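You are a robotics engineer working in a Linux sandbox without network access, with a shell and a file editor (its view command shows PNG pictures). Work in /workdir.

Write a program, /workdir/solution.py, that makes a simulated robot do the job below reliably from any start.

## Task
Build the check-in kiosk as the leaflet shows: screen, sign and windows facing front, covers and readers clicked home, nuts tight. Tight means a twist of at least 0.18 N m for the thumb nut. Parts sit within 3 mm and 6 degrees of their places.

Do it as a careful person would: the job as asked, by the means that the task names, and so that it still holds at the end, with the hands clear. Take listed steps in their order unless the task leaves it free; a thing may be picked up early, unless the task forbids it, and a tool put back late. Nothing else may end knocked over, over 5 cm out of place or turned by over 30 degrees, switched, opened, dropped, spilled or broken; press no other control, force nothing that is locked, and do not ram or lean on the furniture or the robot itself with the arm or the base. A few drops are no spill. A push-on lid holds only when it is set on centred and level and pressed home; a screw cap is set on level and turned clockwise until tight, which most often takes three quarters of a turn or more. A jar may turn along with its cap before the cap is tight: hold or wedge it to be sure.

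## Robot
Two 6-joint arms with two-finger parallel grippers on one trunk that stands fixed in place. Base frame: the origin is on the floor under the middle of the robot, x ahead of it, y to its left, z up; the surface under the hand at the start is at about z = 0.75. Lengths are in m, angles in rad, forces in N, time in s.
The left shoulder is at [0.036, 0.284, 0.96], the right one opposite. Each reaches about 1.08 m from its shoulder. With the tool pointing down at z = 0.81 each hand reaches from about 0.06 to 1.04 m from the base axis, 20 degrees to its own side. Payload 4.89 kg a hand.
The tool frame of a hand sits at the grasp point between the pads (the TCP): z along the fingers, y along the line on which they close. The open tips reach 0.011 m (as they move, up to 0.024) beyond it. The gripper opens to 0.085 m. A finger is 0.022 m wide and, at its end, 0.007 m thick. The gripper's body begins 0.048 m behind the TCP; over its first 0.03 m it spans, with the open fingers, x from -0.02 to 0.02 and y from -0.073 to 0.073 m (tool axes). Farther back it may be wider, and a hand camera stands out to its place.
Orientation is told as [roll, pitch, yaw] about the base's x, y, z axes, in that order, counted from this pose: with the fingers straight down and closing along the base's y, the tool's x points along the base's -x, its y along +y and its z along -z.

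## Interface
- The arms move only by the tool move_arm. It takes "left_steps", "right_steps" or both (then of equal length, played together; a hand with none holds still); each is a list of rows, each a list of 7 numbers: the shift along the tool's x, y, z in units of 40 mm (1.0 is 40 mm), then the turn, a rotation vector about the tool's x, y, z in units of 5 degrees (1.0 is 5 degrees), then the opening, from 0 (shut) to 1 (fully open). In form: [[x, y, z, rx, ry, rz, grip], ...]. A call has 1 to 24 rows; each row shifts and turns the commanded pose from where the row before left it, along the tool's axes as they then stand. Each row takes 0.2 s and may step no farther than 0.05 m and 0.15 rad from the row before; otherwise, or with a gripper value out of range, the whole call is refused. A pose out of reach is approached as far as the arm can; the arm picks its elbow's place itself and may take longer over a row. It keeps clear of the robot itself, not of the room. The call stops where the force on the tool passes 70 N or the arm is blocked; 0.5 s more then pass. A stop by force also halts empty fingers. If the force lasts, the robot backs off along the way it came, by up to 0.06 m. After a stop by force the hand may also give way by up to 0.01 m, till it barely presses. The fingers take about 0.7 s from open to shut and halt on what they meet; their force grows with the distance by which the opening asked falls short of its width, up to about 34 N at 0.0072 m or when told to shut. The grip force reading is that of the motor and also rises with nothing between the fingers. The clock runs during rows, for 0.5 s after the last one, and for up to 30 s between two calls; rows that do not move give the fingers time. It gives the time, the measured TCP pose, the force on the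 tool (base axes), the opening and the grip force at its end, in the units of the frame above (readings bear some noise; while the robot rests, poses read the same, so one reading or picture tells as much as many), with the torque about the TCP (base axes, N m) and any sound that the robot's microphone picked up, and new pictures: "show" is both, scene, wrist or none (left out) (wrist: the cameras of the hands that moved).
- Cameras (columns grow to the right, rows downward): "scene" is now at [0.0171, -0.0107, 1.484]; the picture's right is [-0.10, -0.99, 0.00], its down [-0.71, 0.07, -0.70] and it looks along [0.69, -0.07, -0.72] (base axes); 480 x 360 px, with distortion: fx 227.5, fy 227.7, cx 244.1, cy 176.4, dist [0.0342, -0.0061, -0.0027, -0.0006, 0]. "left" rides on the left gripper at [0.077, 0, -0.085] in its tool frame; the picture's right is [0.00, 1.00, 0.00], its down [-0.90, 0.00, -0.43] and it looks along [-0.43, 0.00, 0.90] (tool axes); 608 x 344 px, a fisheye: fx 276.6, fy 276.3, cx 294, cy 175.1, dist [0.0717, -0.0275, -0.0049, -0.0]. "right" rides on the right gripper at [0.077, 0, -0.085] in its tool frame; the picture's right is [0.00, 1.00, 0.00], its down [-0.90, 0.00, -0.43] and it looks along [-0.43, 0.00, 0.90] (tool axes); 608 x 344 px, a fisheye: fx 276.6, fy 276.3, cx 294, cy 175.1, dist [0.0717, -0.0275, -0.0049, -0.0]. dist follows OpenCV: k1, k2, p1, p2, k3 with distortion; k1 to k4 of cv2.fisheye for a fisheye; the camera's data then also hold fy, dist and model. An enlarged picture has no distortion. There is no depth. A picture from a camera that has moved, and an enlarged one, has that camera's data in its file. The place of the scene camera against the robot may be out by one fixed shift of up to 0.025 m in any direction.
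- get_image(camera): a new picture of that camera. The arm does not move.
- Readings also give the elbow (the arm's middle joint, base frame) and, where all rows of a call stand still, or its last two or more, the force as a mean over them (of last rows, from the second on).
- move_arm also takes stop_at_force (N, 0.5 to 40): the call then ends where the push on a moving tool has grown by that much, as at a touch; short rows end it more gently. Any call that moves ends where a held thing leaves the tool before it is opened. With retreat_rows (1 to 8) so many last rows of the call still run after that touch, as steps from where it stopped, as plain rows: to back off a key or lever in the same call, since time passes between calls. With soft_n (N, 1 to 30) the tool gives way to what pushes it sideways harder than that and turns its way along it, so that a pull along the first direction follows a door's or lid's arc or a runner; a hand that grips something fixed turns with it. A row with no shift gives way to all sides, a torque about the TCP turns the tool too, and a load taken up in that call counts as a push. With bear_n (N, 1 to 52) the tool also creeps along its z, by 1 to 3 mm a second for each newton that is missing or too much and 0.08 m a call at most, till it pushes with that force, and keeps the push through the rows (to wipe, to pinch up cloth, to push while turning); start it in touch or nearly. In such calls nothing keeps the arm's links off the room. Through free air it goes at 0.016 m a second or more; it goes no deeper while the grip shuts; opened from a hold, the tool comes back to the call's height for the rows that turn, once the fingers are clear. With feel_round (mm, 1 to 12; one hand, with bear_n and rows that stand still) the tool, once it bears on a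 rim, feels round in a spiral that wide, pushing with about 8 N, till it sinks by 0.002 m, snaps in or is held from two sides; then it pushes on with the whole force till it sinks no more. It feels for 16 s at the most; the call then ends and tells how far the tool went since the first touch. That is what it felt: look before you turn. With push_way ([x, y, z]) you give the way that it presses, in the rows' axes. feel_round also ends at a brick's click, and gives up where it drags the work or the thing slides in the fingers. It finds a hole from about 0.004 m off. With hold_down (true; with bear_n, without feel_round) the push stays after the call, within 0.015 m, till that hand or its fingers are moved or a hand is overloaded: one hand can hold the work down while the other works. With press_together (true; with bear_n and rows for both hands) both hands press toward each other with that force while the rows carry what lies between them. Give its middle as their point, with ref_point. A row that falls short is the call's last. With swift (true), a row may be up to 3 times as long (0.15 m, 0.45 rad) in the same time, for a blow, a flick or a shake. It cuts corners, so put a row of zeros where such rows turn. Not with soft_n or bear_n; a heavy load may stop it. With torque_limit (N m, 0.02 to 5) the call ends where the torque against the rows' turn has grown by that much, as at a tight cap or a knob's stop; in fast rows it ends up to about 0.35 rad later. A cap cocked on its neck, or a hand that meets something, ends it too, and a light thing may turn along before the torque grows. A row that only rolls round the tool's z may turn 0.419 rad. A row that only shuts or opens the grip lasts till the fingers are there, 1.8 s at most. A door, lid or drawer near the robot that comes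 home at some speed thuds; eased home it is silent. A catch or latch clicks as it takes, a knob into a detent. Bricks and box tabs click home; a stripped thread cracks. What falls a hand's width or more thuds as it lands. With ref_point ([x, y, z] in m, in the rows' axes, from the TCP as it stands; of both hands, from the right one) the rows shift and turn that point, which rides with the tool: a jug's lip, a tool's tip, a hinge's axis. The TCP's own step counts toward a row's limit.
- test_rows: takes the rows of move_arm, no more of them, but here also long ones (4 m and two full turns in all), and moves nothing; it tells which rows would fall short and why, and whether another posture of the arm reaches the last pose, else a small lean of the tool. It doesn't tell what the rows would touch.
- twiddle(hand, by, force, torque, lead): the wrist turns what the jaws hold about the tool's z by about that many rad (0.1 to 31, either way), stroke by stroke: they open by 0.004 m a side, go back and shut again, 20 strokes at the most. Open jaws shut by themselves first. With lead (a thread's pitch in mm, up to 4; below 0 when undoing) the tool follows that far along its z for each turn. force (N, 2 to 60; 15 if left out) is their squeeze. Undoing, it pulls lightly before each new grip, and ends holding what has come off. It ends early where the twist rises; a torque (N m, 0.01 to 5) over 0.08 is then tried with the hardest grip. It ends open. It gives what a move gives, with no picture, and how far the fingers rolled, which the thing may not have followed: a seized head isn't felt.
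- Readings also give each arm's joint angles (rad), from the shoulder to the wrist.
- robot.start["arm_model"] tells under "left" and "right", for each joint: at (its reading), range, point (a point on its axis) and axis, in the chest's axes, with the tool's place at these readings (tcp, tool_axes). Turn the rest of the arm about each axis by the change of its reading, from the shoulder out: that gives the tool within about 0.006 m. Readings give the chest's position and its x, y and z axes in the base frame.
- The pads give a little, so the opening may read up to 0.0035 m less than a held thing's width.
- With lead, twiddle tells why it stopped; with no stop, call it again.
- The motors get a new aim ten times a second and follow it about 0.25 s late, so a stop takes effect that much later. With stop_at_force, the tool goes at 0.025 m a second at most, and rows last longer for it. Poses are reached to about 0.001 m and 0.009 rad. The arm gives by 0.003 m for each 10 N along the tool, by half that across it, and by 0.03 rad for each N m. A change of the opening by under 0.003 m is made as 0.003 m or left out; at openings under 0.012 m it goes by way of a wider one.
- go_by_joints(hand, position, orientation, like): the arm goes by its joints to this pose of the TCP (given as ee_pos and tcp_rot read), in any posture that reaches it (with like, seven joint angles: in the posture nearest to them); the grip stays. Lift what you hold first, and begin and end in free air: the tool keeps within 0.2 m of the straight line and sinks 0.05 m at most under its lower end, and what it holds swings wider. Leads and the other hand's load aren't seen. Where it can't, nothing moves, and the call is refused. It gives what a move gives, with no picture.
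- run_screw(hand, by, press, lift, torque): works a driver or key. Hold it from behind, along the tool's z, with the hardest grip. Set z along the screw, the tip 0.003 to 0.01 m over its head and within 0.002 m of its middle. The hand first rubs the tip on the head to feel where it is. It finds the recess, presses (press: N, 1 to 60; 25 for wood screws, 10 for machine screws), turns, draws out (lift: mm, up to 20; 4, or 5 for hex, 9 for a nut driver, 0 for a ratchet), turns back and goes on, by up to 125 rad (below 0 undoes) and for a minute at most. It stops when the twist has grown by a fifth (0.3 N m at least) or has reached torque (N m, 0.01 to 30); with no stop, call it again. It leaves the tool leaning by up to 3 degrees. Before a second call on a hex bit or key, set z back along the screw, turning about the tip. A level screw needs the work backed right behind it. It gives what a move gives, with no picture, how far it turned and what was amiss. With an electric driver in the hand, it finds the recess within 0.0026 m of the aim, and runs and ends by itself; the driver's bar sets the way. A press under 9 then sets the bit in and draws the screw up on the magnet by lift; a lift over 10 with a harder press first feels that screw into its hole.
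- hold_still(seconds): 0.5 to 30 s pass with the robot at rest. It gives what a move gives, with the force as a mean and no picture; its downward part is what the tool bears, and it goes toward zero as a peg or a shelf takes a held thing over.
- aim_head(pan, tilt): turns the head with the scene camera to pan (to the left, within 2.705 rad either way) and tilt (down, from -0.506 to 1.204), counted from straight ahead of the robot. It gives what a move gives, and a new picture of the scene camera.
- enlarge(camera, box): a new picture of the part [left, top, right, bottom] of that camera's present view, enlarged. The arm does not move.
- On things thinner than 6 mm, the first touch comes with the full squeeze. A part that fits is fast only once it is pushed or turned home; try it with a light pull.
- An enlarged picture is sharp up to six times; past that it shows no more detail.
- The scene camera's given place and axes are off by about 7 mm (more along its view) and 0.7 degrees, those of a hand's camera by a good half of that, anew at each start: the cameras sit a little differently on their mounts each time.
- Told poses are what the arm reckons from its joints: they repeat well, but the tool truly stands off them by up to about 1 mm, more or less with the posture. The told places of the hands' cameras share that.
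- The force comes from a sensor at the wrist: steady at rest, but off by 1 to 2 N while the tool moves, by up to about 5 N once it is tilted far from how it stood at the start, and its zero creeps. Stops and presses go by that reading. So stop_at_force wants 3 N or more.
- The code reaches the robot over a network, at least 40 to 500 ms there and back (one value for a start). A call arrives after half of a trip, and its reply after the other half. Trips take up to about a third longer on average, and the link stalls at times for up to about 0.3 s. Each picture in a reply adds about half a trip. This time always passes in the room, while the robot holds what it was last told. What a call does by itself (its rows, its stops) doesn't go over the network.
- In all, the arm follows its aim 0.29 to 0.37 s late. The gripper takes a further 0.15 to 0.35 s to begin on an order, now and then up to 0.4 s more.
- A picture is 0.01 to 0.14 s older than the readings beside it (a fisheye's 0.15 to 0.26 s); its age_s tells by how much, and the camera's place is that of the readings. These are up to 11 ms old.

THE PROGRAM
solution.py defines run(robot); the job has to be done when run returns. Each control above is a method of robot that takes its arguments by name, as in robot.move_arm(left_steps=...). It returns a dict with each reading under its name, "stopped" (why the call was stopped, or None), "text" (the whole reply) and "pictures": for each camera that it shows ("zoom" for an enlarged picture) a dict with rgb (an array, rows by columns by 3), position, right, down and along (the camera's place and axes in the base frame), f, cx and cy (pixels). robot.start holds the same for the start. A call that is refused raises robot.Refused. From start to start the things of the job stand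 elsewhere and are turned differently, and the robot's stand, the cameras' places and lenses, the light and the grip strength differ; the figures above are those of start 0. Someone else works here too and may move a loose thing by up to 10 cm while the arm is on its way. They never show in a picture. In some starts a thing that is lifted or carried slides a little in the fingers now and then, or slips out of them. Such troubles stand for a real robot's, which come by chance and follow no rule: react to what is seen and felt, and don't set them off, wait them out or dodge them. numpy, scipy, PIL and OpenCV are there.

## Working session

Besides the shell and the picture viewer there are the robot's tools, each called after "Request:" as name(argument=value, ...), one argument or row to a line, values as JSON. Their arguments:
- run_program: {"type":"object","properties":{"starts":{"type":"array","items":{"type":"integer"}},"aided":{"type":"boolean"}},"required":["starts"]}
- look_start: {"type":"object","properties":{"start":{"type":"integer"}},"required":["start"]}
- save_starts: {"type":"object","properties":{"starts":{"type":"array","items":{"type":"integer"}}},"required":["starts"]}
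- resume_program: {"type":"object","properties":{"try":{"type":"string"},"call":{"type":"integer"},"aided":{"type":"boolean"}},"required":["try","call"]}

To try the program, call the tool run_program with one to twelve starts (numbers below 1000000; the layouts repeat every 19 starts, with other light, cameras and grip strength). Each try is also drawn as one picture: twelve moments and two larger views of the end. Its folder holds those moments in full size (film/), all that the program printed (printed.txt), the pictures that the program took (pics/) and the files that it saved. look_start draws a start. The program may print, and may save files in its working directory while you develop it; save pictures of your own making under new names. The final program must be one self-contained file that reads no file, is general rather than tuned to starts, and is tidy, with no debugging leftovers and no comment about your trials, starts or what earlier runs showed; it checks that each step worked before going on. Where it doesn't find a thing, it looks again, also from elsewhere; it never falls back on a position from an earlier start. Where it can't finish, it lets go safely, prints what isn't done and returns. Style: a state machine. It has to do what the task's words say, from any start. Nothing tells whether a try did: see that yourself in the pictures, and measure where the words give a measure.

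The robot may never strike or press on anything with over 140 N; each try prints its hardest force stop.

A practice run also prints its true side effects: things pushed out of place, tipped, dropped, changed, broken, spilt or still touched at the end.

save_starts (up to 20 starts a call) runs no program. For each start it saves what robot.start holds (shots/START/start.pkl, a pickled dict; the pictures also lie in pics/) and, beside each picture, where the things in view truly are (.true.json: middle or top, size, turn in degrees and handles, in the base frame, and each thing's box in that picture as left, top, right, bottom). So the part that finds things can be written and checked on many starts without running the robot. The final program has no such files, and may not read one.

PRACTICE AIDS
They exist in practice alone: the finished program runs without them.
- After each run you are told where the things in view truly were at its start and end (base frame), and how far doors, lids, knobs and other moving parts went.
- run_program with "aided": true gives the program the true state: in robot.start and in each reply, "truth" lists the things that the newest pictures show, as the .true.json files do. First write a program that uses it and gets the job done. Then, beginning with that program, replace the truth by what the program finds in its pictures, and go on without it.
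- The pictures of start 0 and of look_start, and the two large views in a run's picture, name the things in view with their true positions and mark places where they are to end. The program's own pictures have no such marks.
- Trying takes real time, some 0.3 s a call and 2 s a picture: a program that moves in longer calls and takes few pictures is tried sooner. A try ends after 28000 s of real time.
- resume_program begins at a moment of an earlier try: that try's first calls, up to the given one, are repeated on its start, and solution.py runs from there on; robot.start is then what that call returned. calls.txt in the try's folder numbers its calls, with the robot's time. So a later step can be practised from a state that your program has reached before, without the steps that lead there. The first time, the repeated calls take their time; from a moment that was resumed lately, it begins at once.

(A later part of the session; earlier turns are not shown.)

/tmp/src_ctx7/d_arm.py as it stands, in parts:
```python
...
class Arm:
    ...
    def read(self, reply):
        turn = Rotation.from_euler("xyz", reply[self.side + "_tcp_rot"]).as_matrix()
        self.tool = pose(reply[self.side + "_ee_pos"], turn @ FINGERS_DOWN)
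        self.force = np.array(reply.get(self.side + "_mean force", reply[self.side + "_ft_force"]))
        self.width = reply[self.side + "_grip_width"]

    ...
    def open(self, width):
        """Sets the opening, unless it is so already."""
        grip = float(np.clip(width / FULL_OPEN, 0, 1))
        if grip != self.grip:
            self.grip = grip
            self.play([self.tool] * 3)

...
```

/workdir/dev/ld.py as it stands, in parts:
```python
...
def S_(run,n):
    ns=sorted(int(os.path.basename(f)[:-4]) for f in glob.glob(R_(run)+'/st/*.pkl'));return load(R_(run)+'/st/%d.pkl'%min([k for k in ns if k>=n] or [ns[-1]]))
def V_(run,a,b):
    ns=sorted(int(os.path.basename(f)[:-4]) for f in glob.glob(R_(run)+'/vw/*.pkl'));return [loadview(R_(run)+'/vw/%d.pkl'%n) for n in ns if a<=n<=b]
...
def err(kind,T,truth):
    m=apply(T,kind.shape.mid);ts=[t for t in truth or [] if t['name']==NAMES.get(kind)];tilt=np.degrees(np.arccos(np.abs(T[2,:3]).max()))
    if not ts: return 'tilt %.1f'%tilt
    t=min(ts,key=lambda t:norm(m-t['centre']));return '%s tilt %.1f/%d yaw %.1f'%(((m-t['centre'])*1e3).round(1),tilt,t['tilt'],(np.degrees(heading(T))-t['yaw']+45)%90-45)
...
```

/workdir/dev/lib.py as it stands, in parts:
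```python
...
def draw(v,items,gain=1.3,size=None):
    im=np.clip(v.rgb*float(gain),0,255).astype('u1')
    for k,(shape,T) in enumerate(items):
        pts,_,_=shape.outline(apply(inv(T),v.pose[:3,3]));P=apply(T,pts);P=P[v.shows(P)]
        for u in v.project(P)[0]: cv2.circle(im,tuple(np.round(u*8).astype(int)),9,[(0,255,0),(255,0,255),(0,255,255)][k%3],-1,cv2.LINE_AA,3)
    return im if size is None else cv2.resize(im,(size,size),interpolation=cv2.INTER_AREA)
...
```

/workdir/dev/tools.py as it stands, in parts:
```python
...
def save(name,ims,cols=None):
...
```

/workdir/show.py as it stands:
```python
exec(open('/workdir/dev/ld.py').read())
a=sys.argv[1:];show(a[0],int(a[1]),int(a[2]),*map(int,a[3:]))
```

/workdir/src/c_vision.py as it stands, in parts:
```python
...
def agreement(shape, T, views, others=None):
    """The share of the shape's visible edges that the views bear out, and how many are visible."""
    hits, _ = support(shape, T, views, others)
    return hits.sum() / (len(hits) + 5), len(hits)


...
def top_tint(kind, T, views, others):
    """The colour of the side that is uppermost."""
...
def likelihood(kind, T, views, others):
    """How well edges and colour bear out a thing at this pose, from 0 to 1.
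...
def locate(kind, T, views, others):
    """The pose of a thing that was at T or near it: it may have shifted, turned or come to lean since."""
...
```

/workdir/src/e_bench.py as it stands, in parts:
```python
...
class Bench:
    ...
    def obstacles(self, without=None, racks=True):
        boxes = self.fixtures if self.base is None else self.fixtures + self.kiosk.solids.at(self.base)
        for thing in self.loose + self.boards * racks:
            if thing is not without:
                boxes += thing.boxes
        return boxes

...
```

```bash
cd /workdir; tail -12 runs/032_start19/log.txt | cut -c1-170; cat runs/032_start19/printed.txt | tail -5; grep -v "^    " runs/032_start22/log.txt | tail -22 | cut -c1-150; python show.py 032_start19 100 160 400 4
```

```text
113 CARRY 
114 CARRY 
    117 MOVED power pack [0.592, -0.262, 0.765] from [0.561, -0.276, 0.772]
114 SEARCH found [ 0.592 -0.262  0.766] up [-0.024  0.005  1.   ]
129 LOOK [ 0.1  0.7 -0.7] [-0.  -1.4  0.5]
133 PLAN right cost 0.5 w 28 tilt 0 0 final True
    136 MOVED kiosk base [0.752, -0.055, 0.772] from [0.702, -0.128, 0.772]
133 APPROACH [ 0.1 -0.2  0.1] [ 0. -0. -0.]
136 GRASP 
139 LIFT 
140 CARRY 
141 ALIGN  base [-0.2 -0.1  0.2] [ 0.   0.  -0.1]
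161 CHECK  base [-0.2  0.3 -0.1] [-0.  0.  0.]
164 NEXT ==== ballast block t=304 real=601 cpu=113
164 LOOK [-1.  -1.3  1. ] [-1.2  2.9  0. ]
169 PLAN right cost 0.5 w 28 tilt 0 0 final True
169 APPROACH [ 0.1  0.  -0.2] [ 0.  -0.  -0.1]
172 GRASP 
175 LIFT 
176 CARRY 
178 ALIGN  base [-1.  -0.2 -0.3] [ 0.  -0.  -0.1]
186 ENTER 
187 PRESS 
189 RELEASE 
191 CHECK  base [-0.1 -0.1  0. ] [-0.   0.   0.1]
194 NEXT ==== ballast cover t=380 real=647 cpu=119
194 LOOK 
199 SEARCH 
213 SEARCH 
241 SEARCH 
307 SEARCH 
372 SEARCH 
372 GIVE_UP 
372 FINISH 
```

View /workdir/v/a.png

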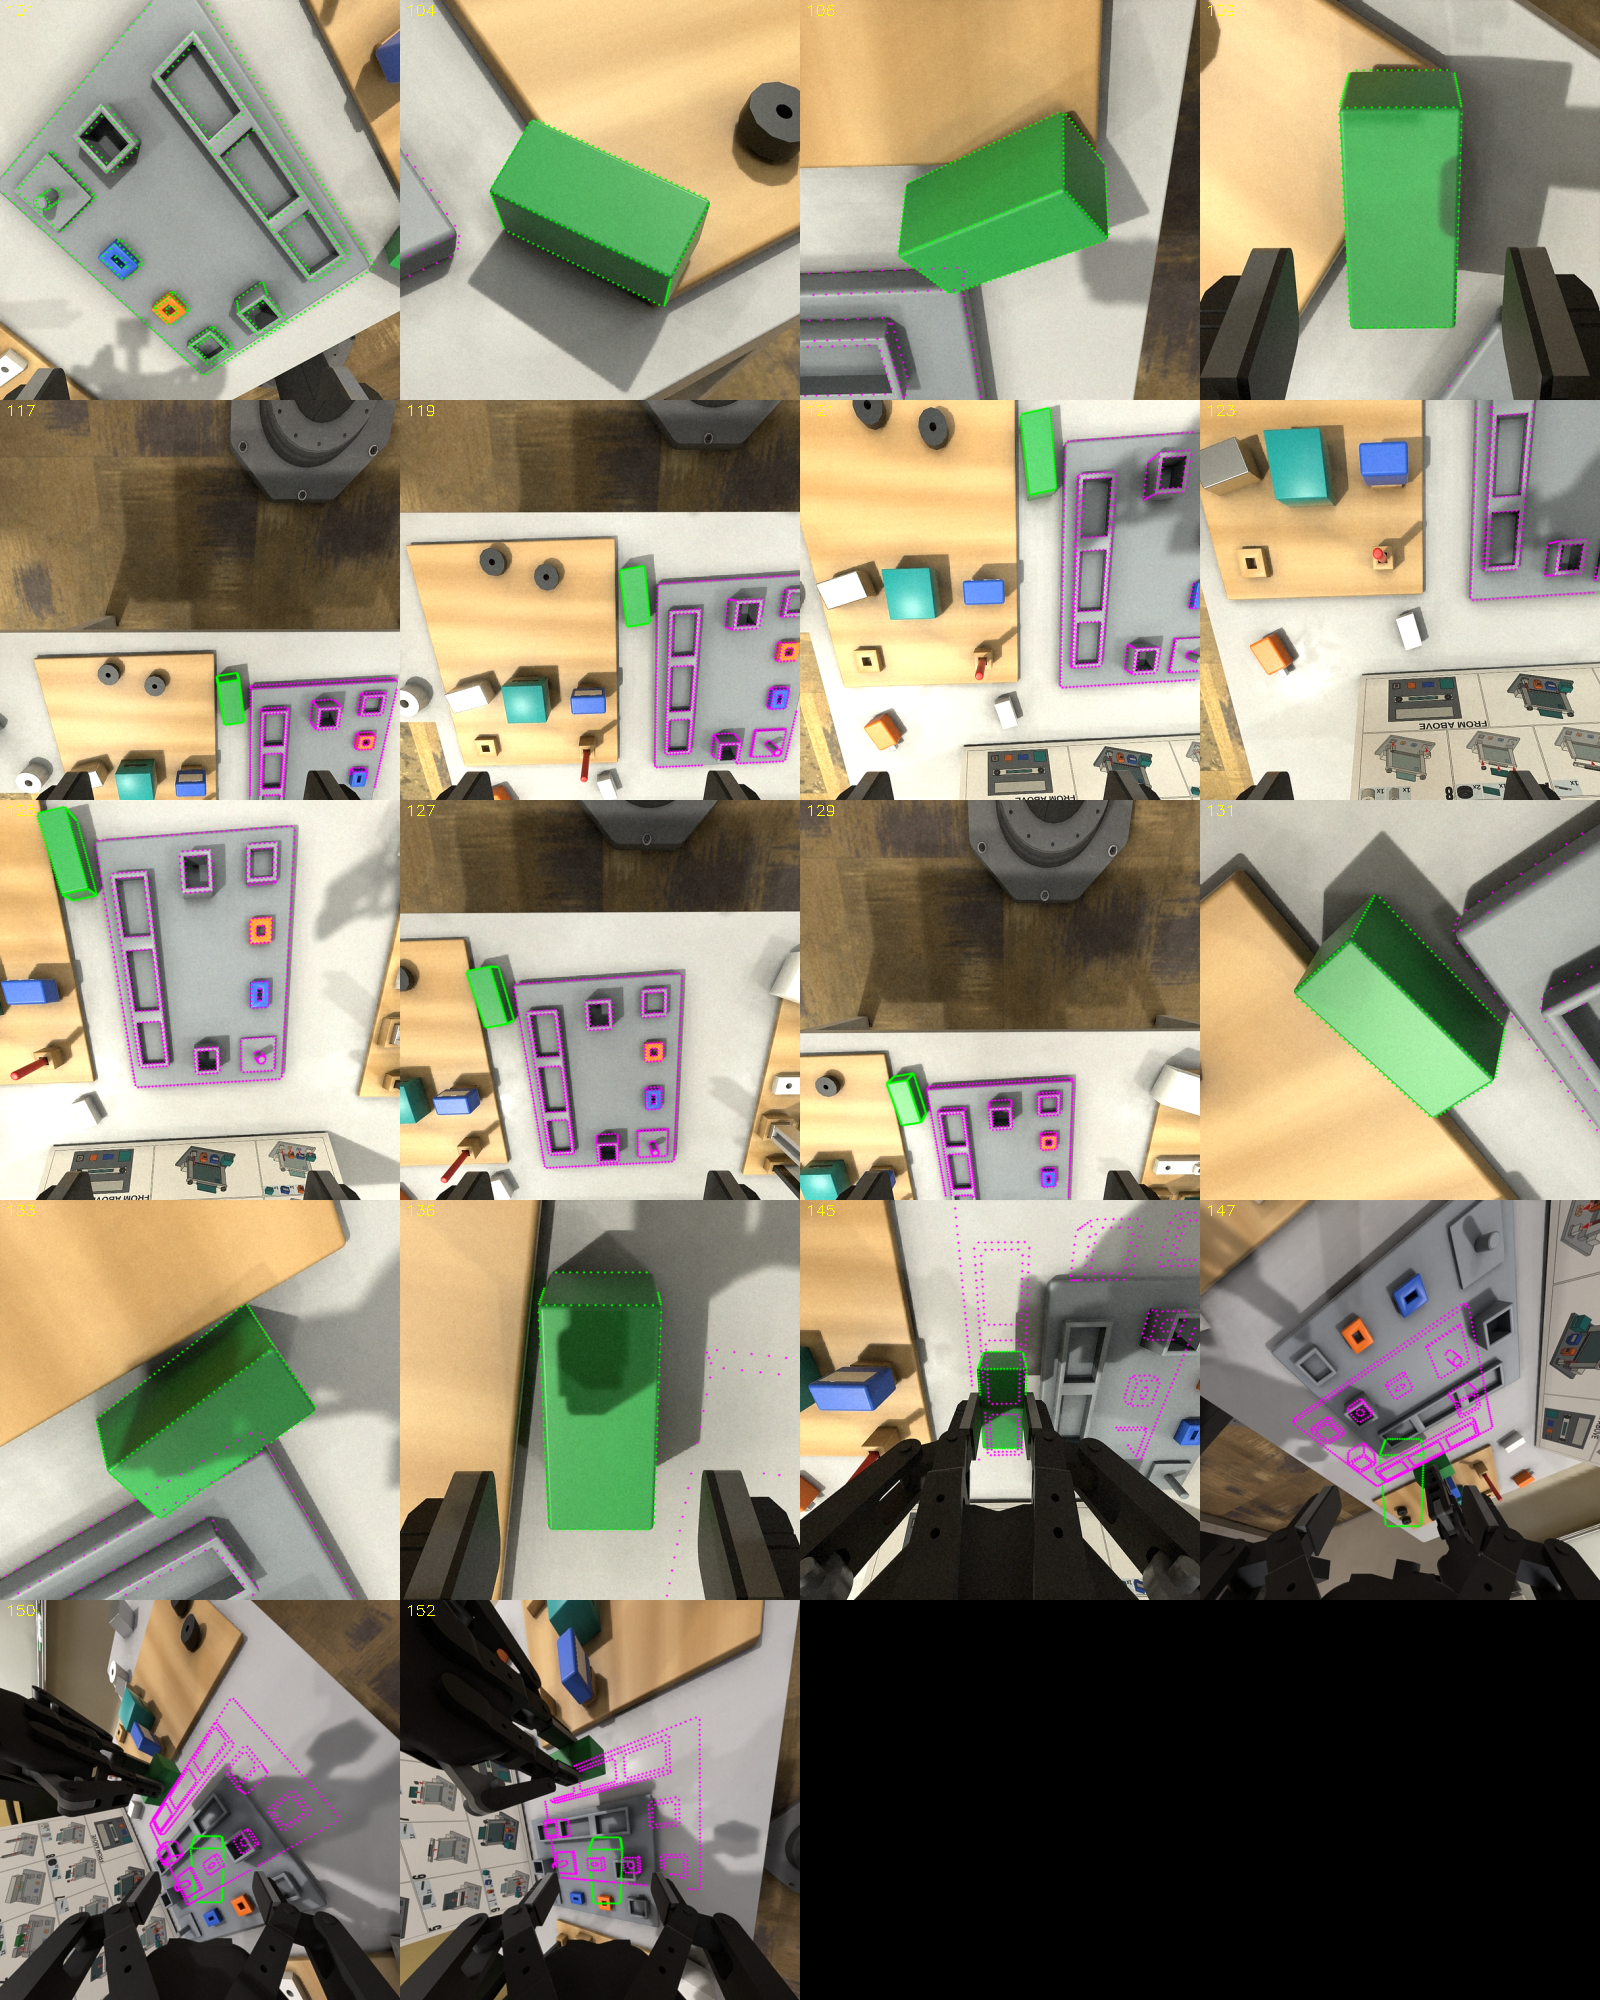

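```bash
cd /workdir; cat > /tmp/t.py <<'EOF'
exec(open('/workdir/dev/ld.py').read())
run='032_start22'
job,st=S_(run,199);b=job.bench;th=job.thing;k=th.kind;sh=k.shape;o=b.obstacles(th);views=V_(run,195,199)
print(st,th.pose,err(k,th.pose,views[-1].truth),len(views))
for x in b.loose: print(x.kind.name,x.middle,err(x.kind,x.pose,views[-1].truth),'%.2f'%likelihood(x.kind,x.pose,job.first_views,b.obstacles(x)))
T=locate(k,th.pose,views,o);print(likelihood(k,T,views,o),agreement(sh,T,views,o),top_tint(k,T,views,o),err(k,T,views[-1].truth))
save('a',[draw(v,[(sh,T)],1,600) for v in views+V_(run,200,213)[:4]],3)
EOF
OMP_NUM_THREADS=1 python /tmp/t.py
```

```text
State.SEARCH [[ 0.019 -1.     0.009  0.586]
 [ 0.998  0.018 -0.062  0.313]
 [ 0.062  0.01   0.998  0.766]
 [ 0.     0.     0.     1.   ]] [ 1.5 -0.1  7. ] tilt 3.6/0 yaw -1.1 2
post [0.766 0.216 0.846] [ 0.7 -0.1  1.2] tilt 0.1/0 yaw -3.8 0.59
post [0.766 0.407 0.846] [ 0.8 -0.8  0.6] tilt 0.4/0 yaw -2.9 0.56
tablet [0.83  0.312 0.812] [ 0.5 -0.4  0.8] tilt 0.9/0 yaw -0.1 0.70
sign [0.767 0.317 0.783] [2.  4.8 0.8] tilt 4.1/0 yaw 0.0 0.69
ballast cover [0.586 0.312 0.784] [ 1.5 -0.1  7. ] tilt 3.6/0 yaw -1.1 0.64
rail [0.703 0.311 0.77 ] [ 0.2 -1.2  1.2] tilt 1.3/0 yaw 0.1 0.67
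printer cover [ 0.738 -0.312  0.779] tilt 1.9 0.53
blue reader [ 0.74  -0.229  0.783] tilt 5.4 0.50
stylus [ 0.817 -0.235  0.805] [-0.1  1.8 -0.7] tilt 1.1/0 yaw 7.4 0.63
orange reader [ 0.84  -0.317  0.773] tilt 0.5 0.57
label roll [ 0.575 -0.086  0.765] [-0.7 -1.6  1.3] tilt 2.3/0 yaw 24.4 0.51
thumb nut [ 0.594 -0.352  0.766] [ 0.5  0.4 -0.1] tilt 2.9/0 yaw 16.9 0.54
thumb nut [ 0.61  -0.274  0.766] [-0.   0.5 -0. ] tilt 4.0/0 yaw 26.3 0.52
stylus holder [ 0.898 -0.37   0.771] [3.7 4.6 1.1] tilt 14.3/0 yaw 1.8 0.42
0.0 (np.float64(0.0), 0) [ 0.03 -0.05  0.42] [ 1.5 -0.1  7. ] tilt nan/0 yaw -1.0<string>:17: RuntimeWarning: invalid value encountered in arccos
```

View /workdir/v/a.png

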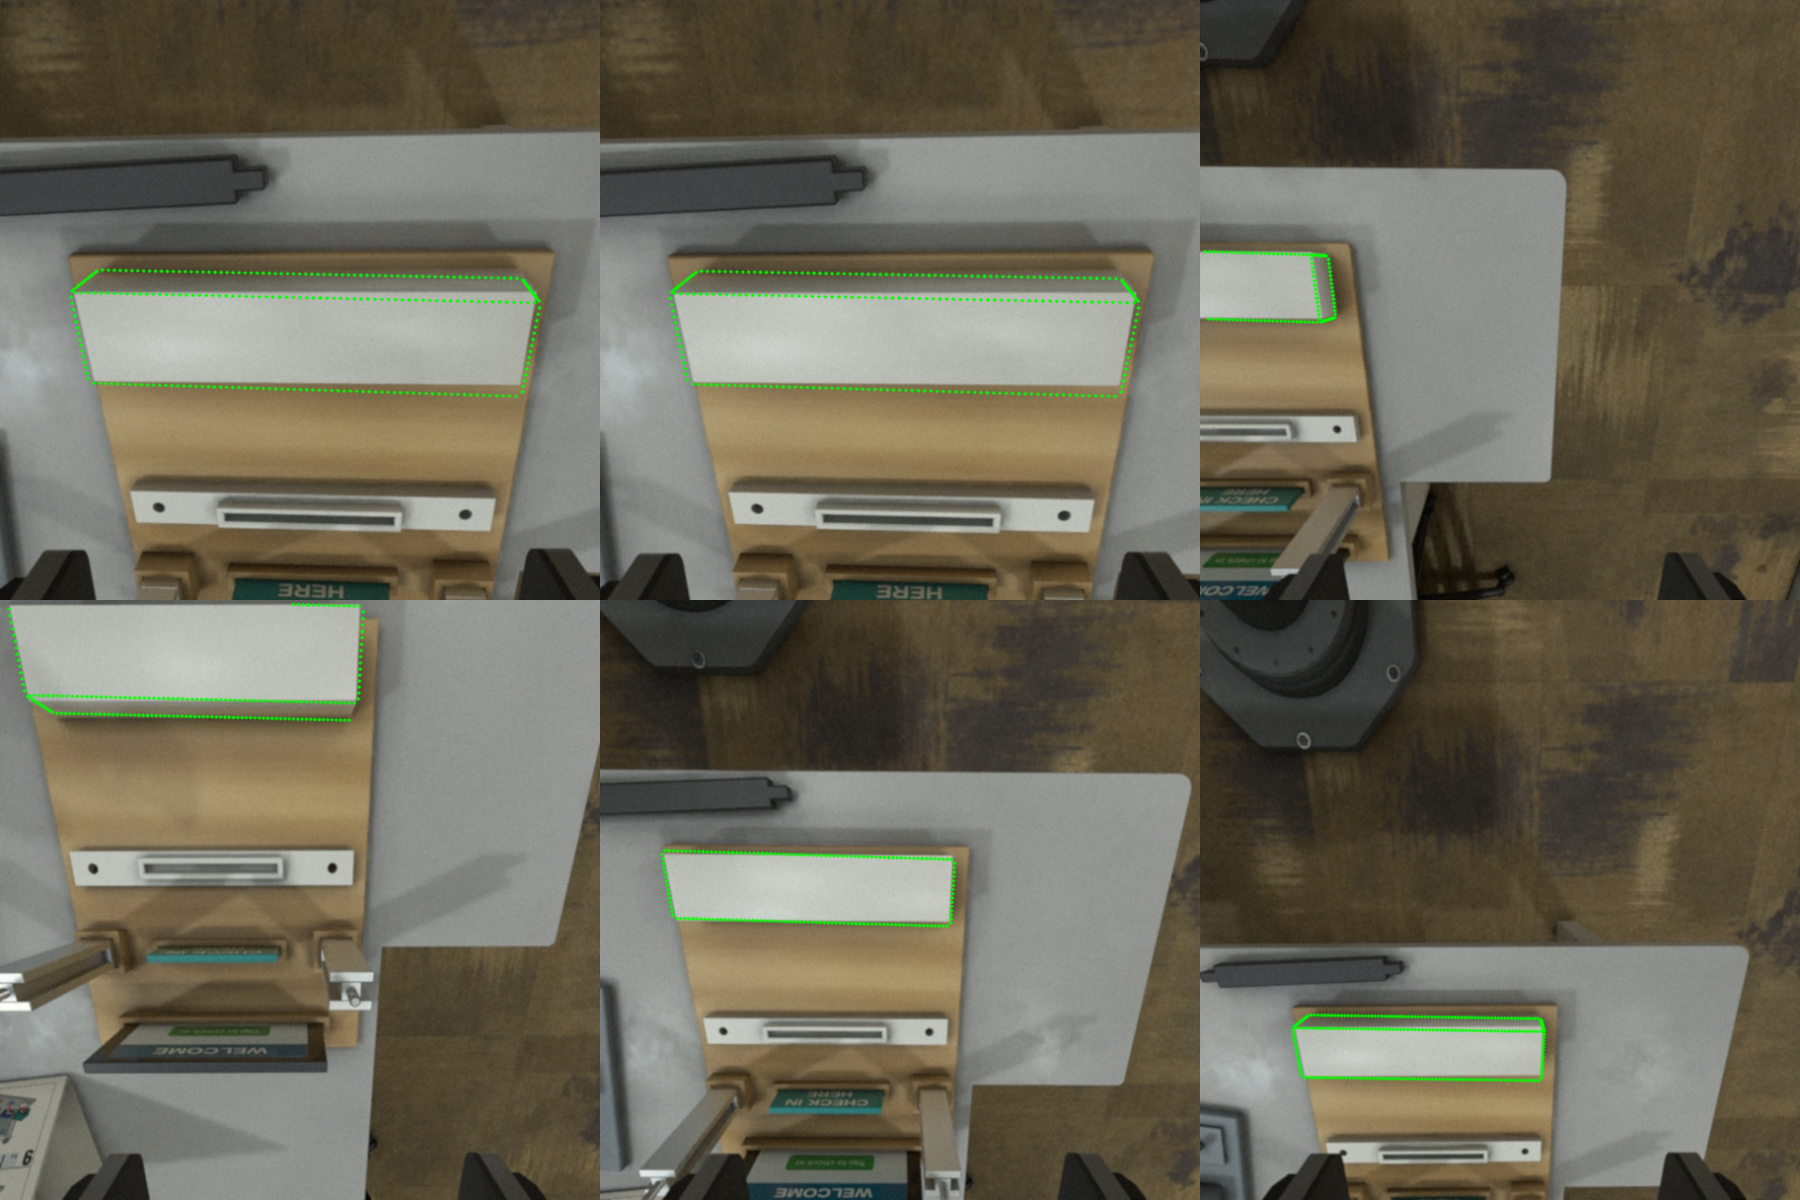

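```bash
cd /workdir && ls && wc -l src/*.py && cat build.sh dev.sh && ls runs | tail -30
```

```text
__pycache__
build.sh
dev
dev.sh
mont.py
pics
runs
shots
show.py
solution.py
src
start0
v
   258 src/a_geom.py
   229 src/b_models.py
   462 src/c_vision.py
   169 src/d_arm.py
   126 src/e_bench.py
   397 src/f_plan.py
   603 src/g_task.py
  2244 total
cat /workdir/src/*.py > /workdir/solution.py
cd /workdir; cat src/*.py dev/dbg.py > solution.py; echo "$1" >> solution.py; python -m py_compile solution.py
021_start5
021_start6
021_start8
021_start9
022_start11
022_start4
022_start5
022_start6
022_start8
022_start9
023_start5
024_start4
025_start4
026_start10
026_start12
026_start13
026_start14
026_start16
026_start17
027_start10
028_start10
029_start12
030_start10
031_start10
032_start19
032_start20
032_start22
032_start24
032_start27
032_start36
```

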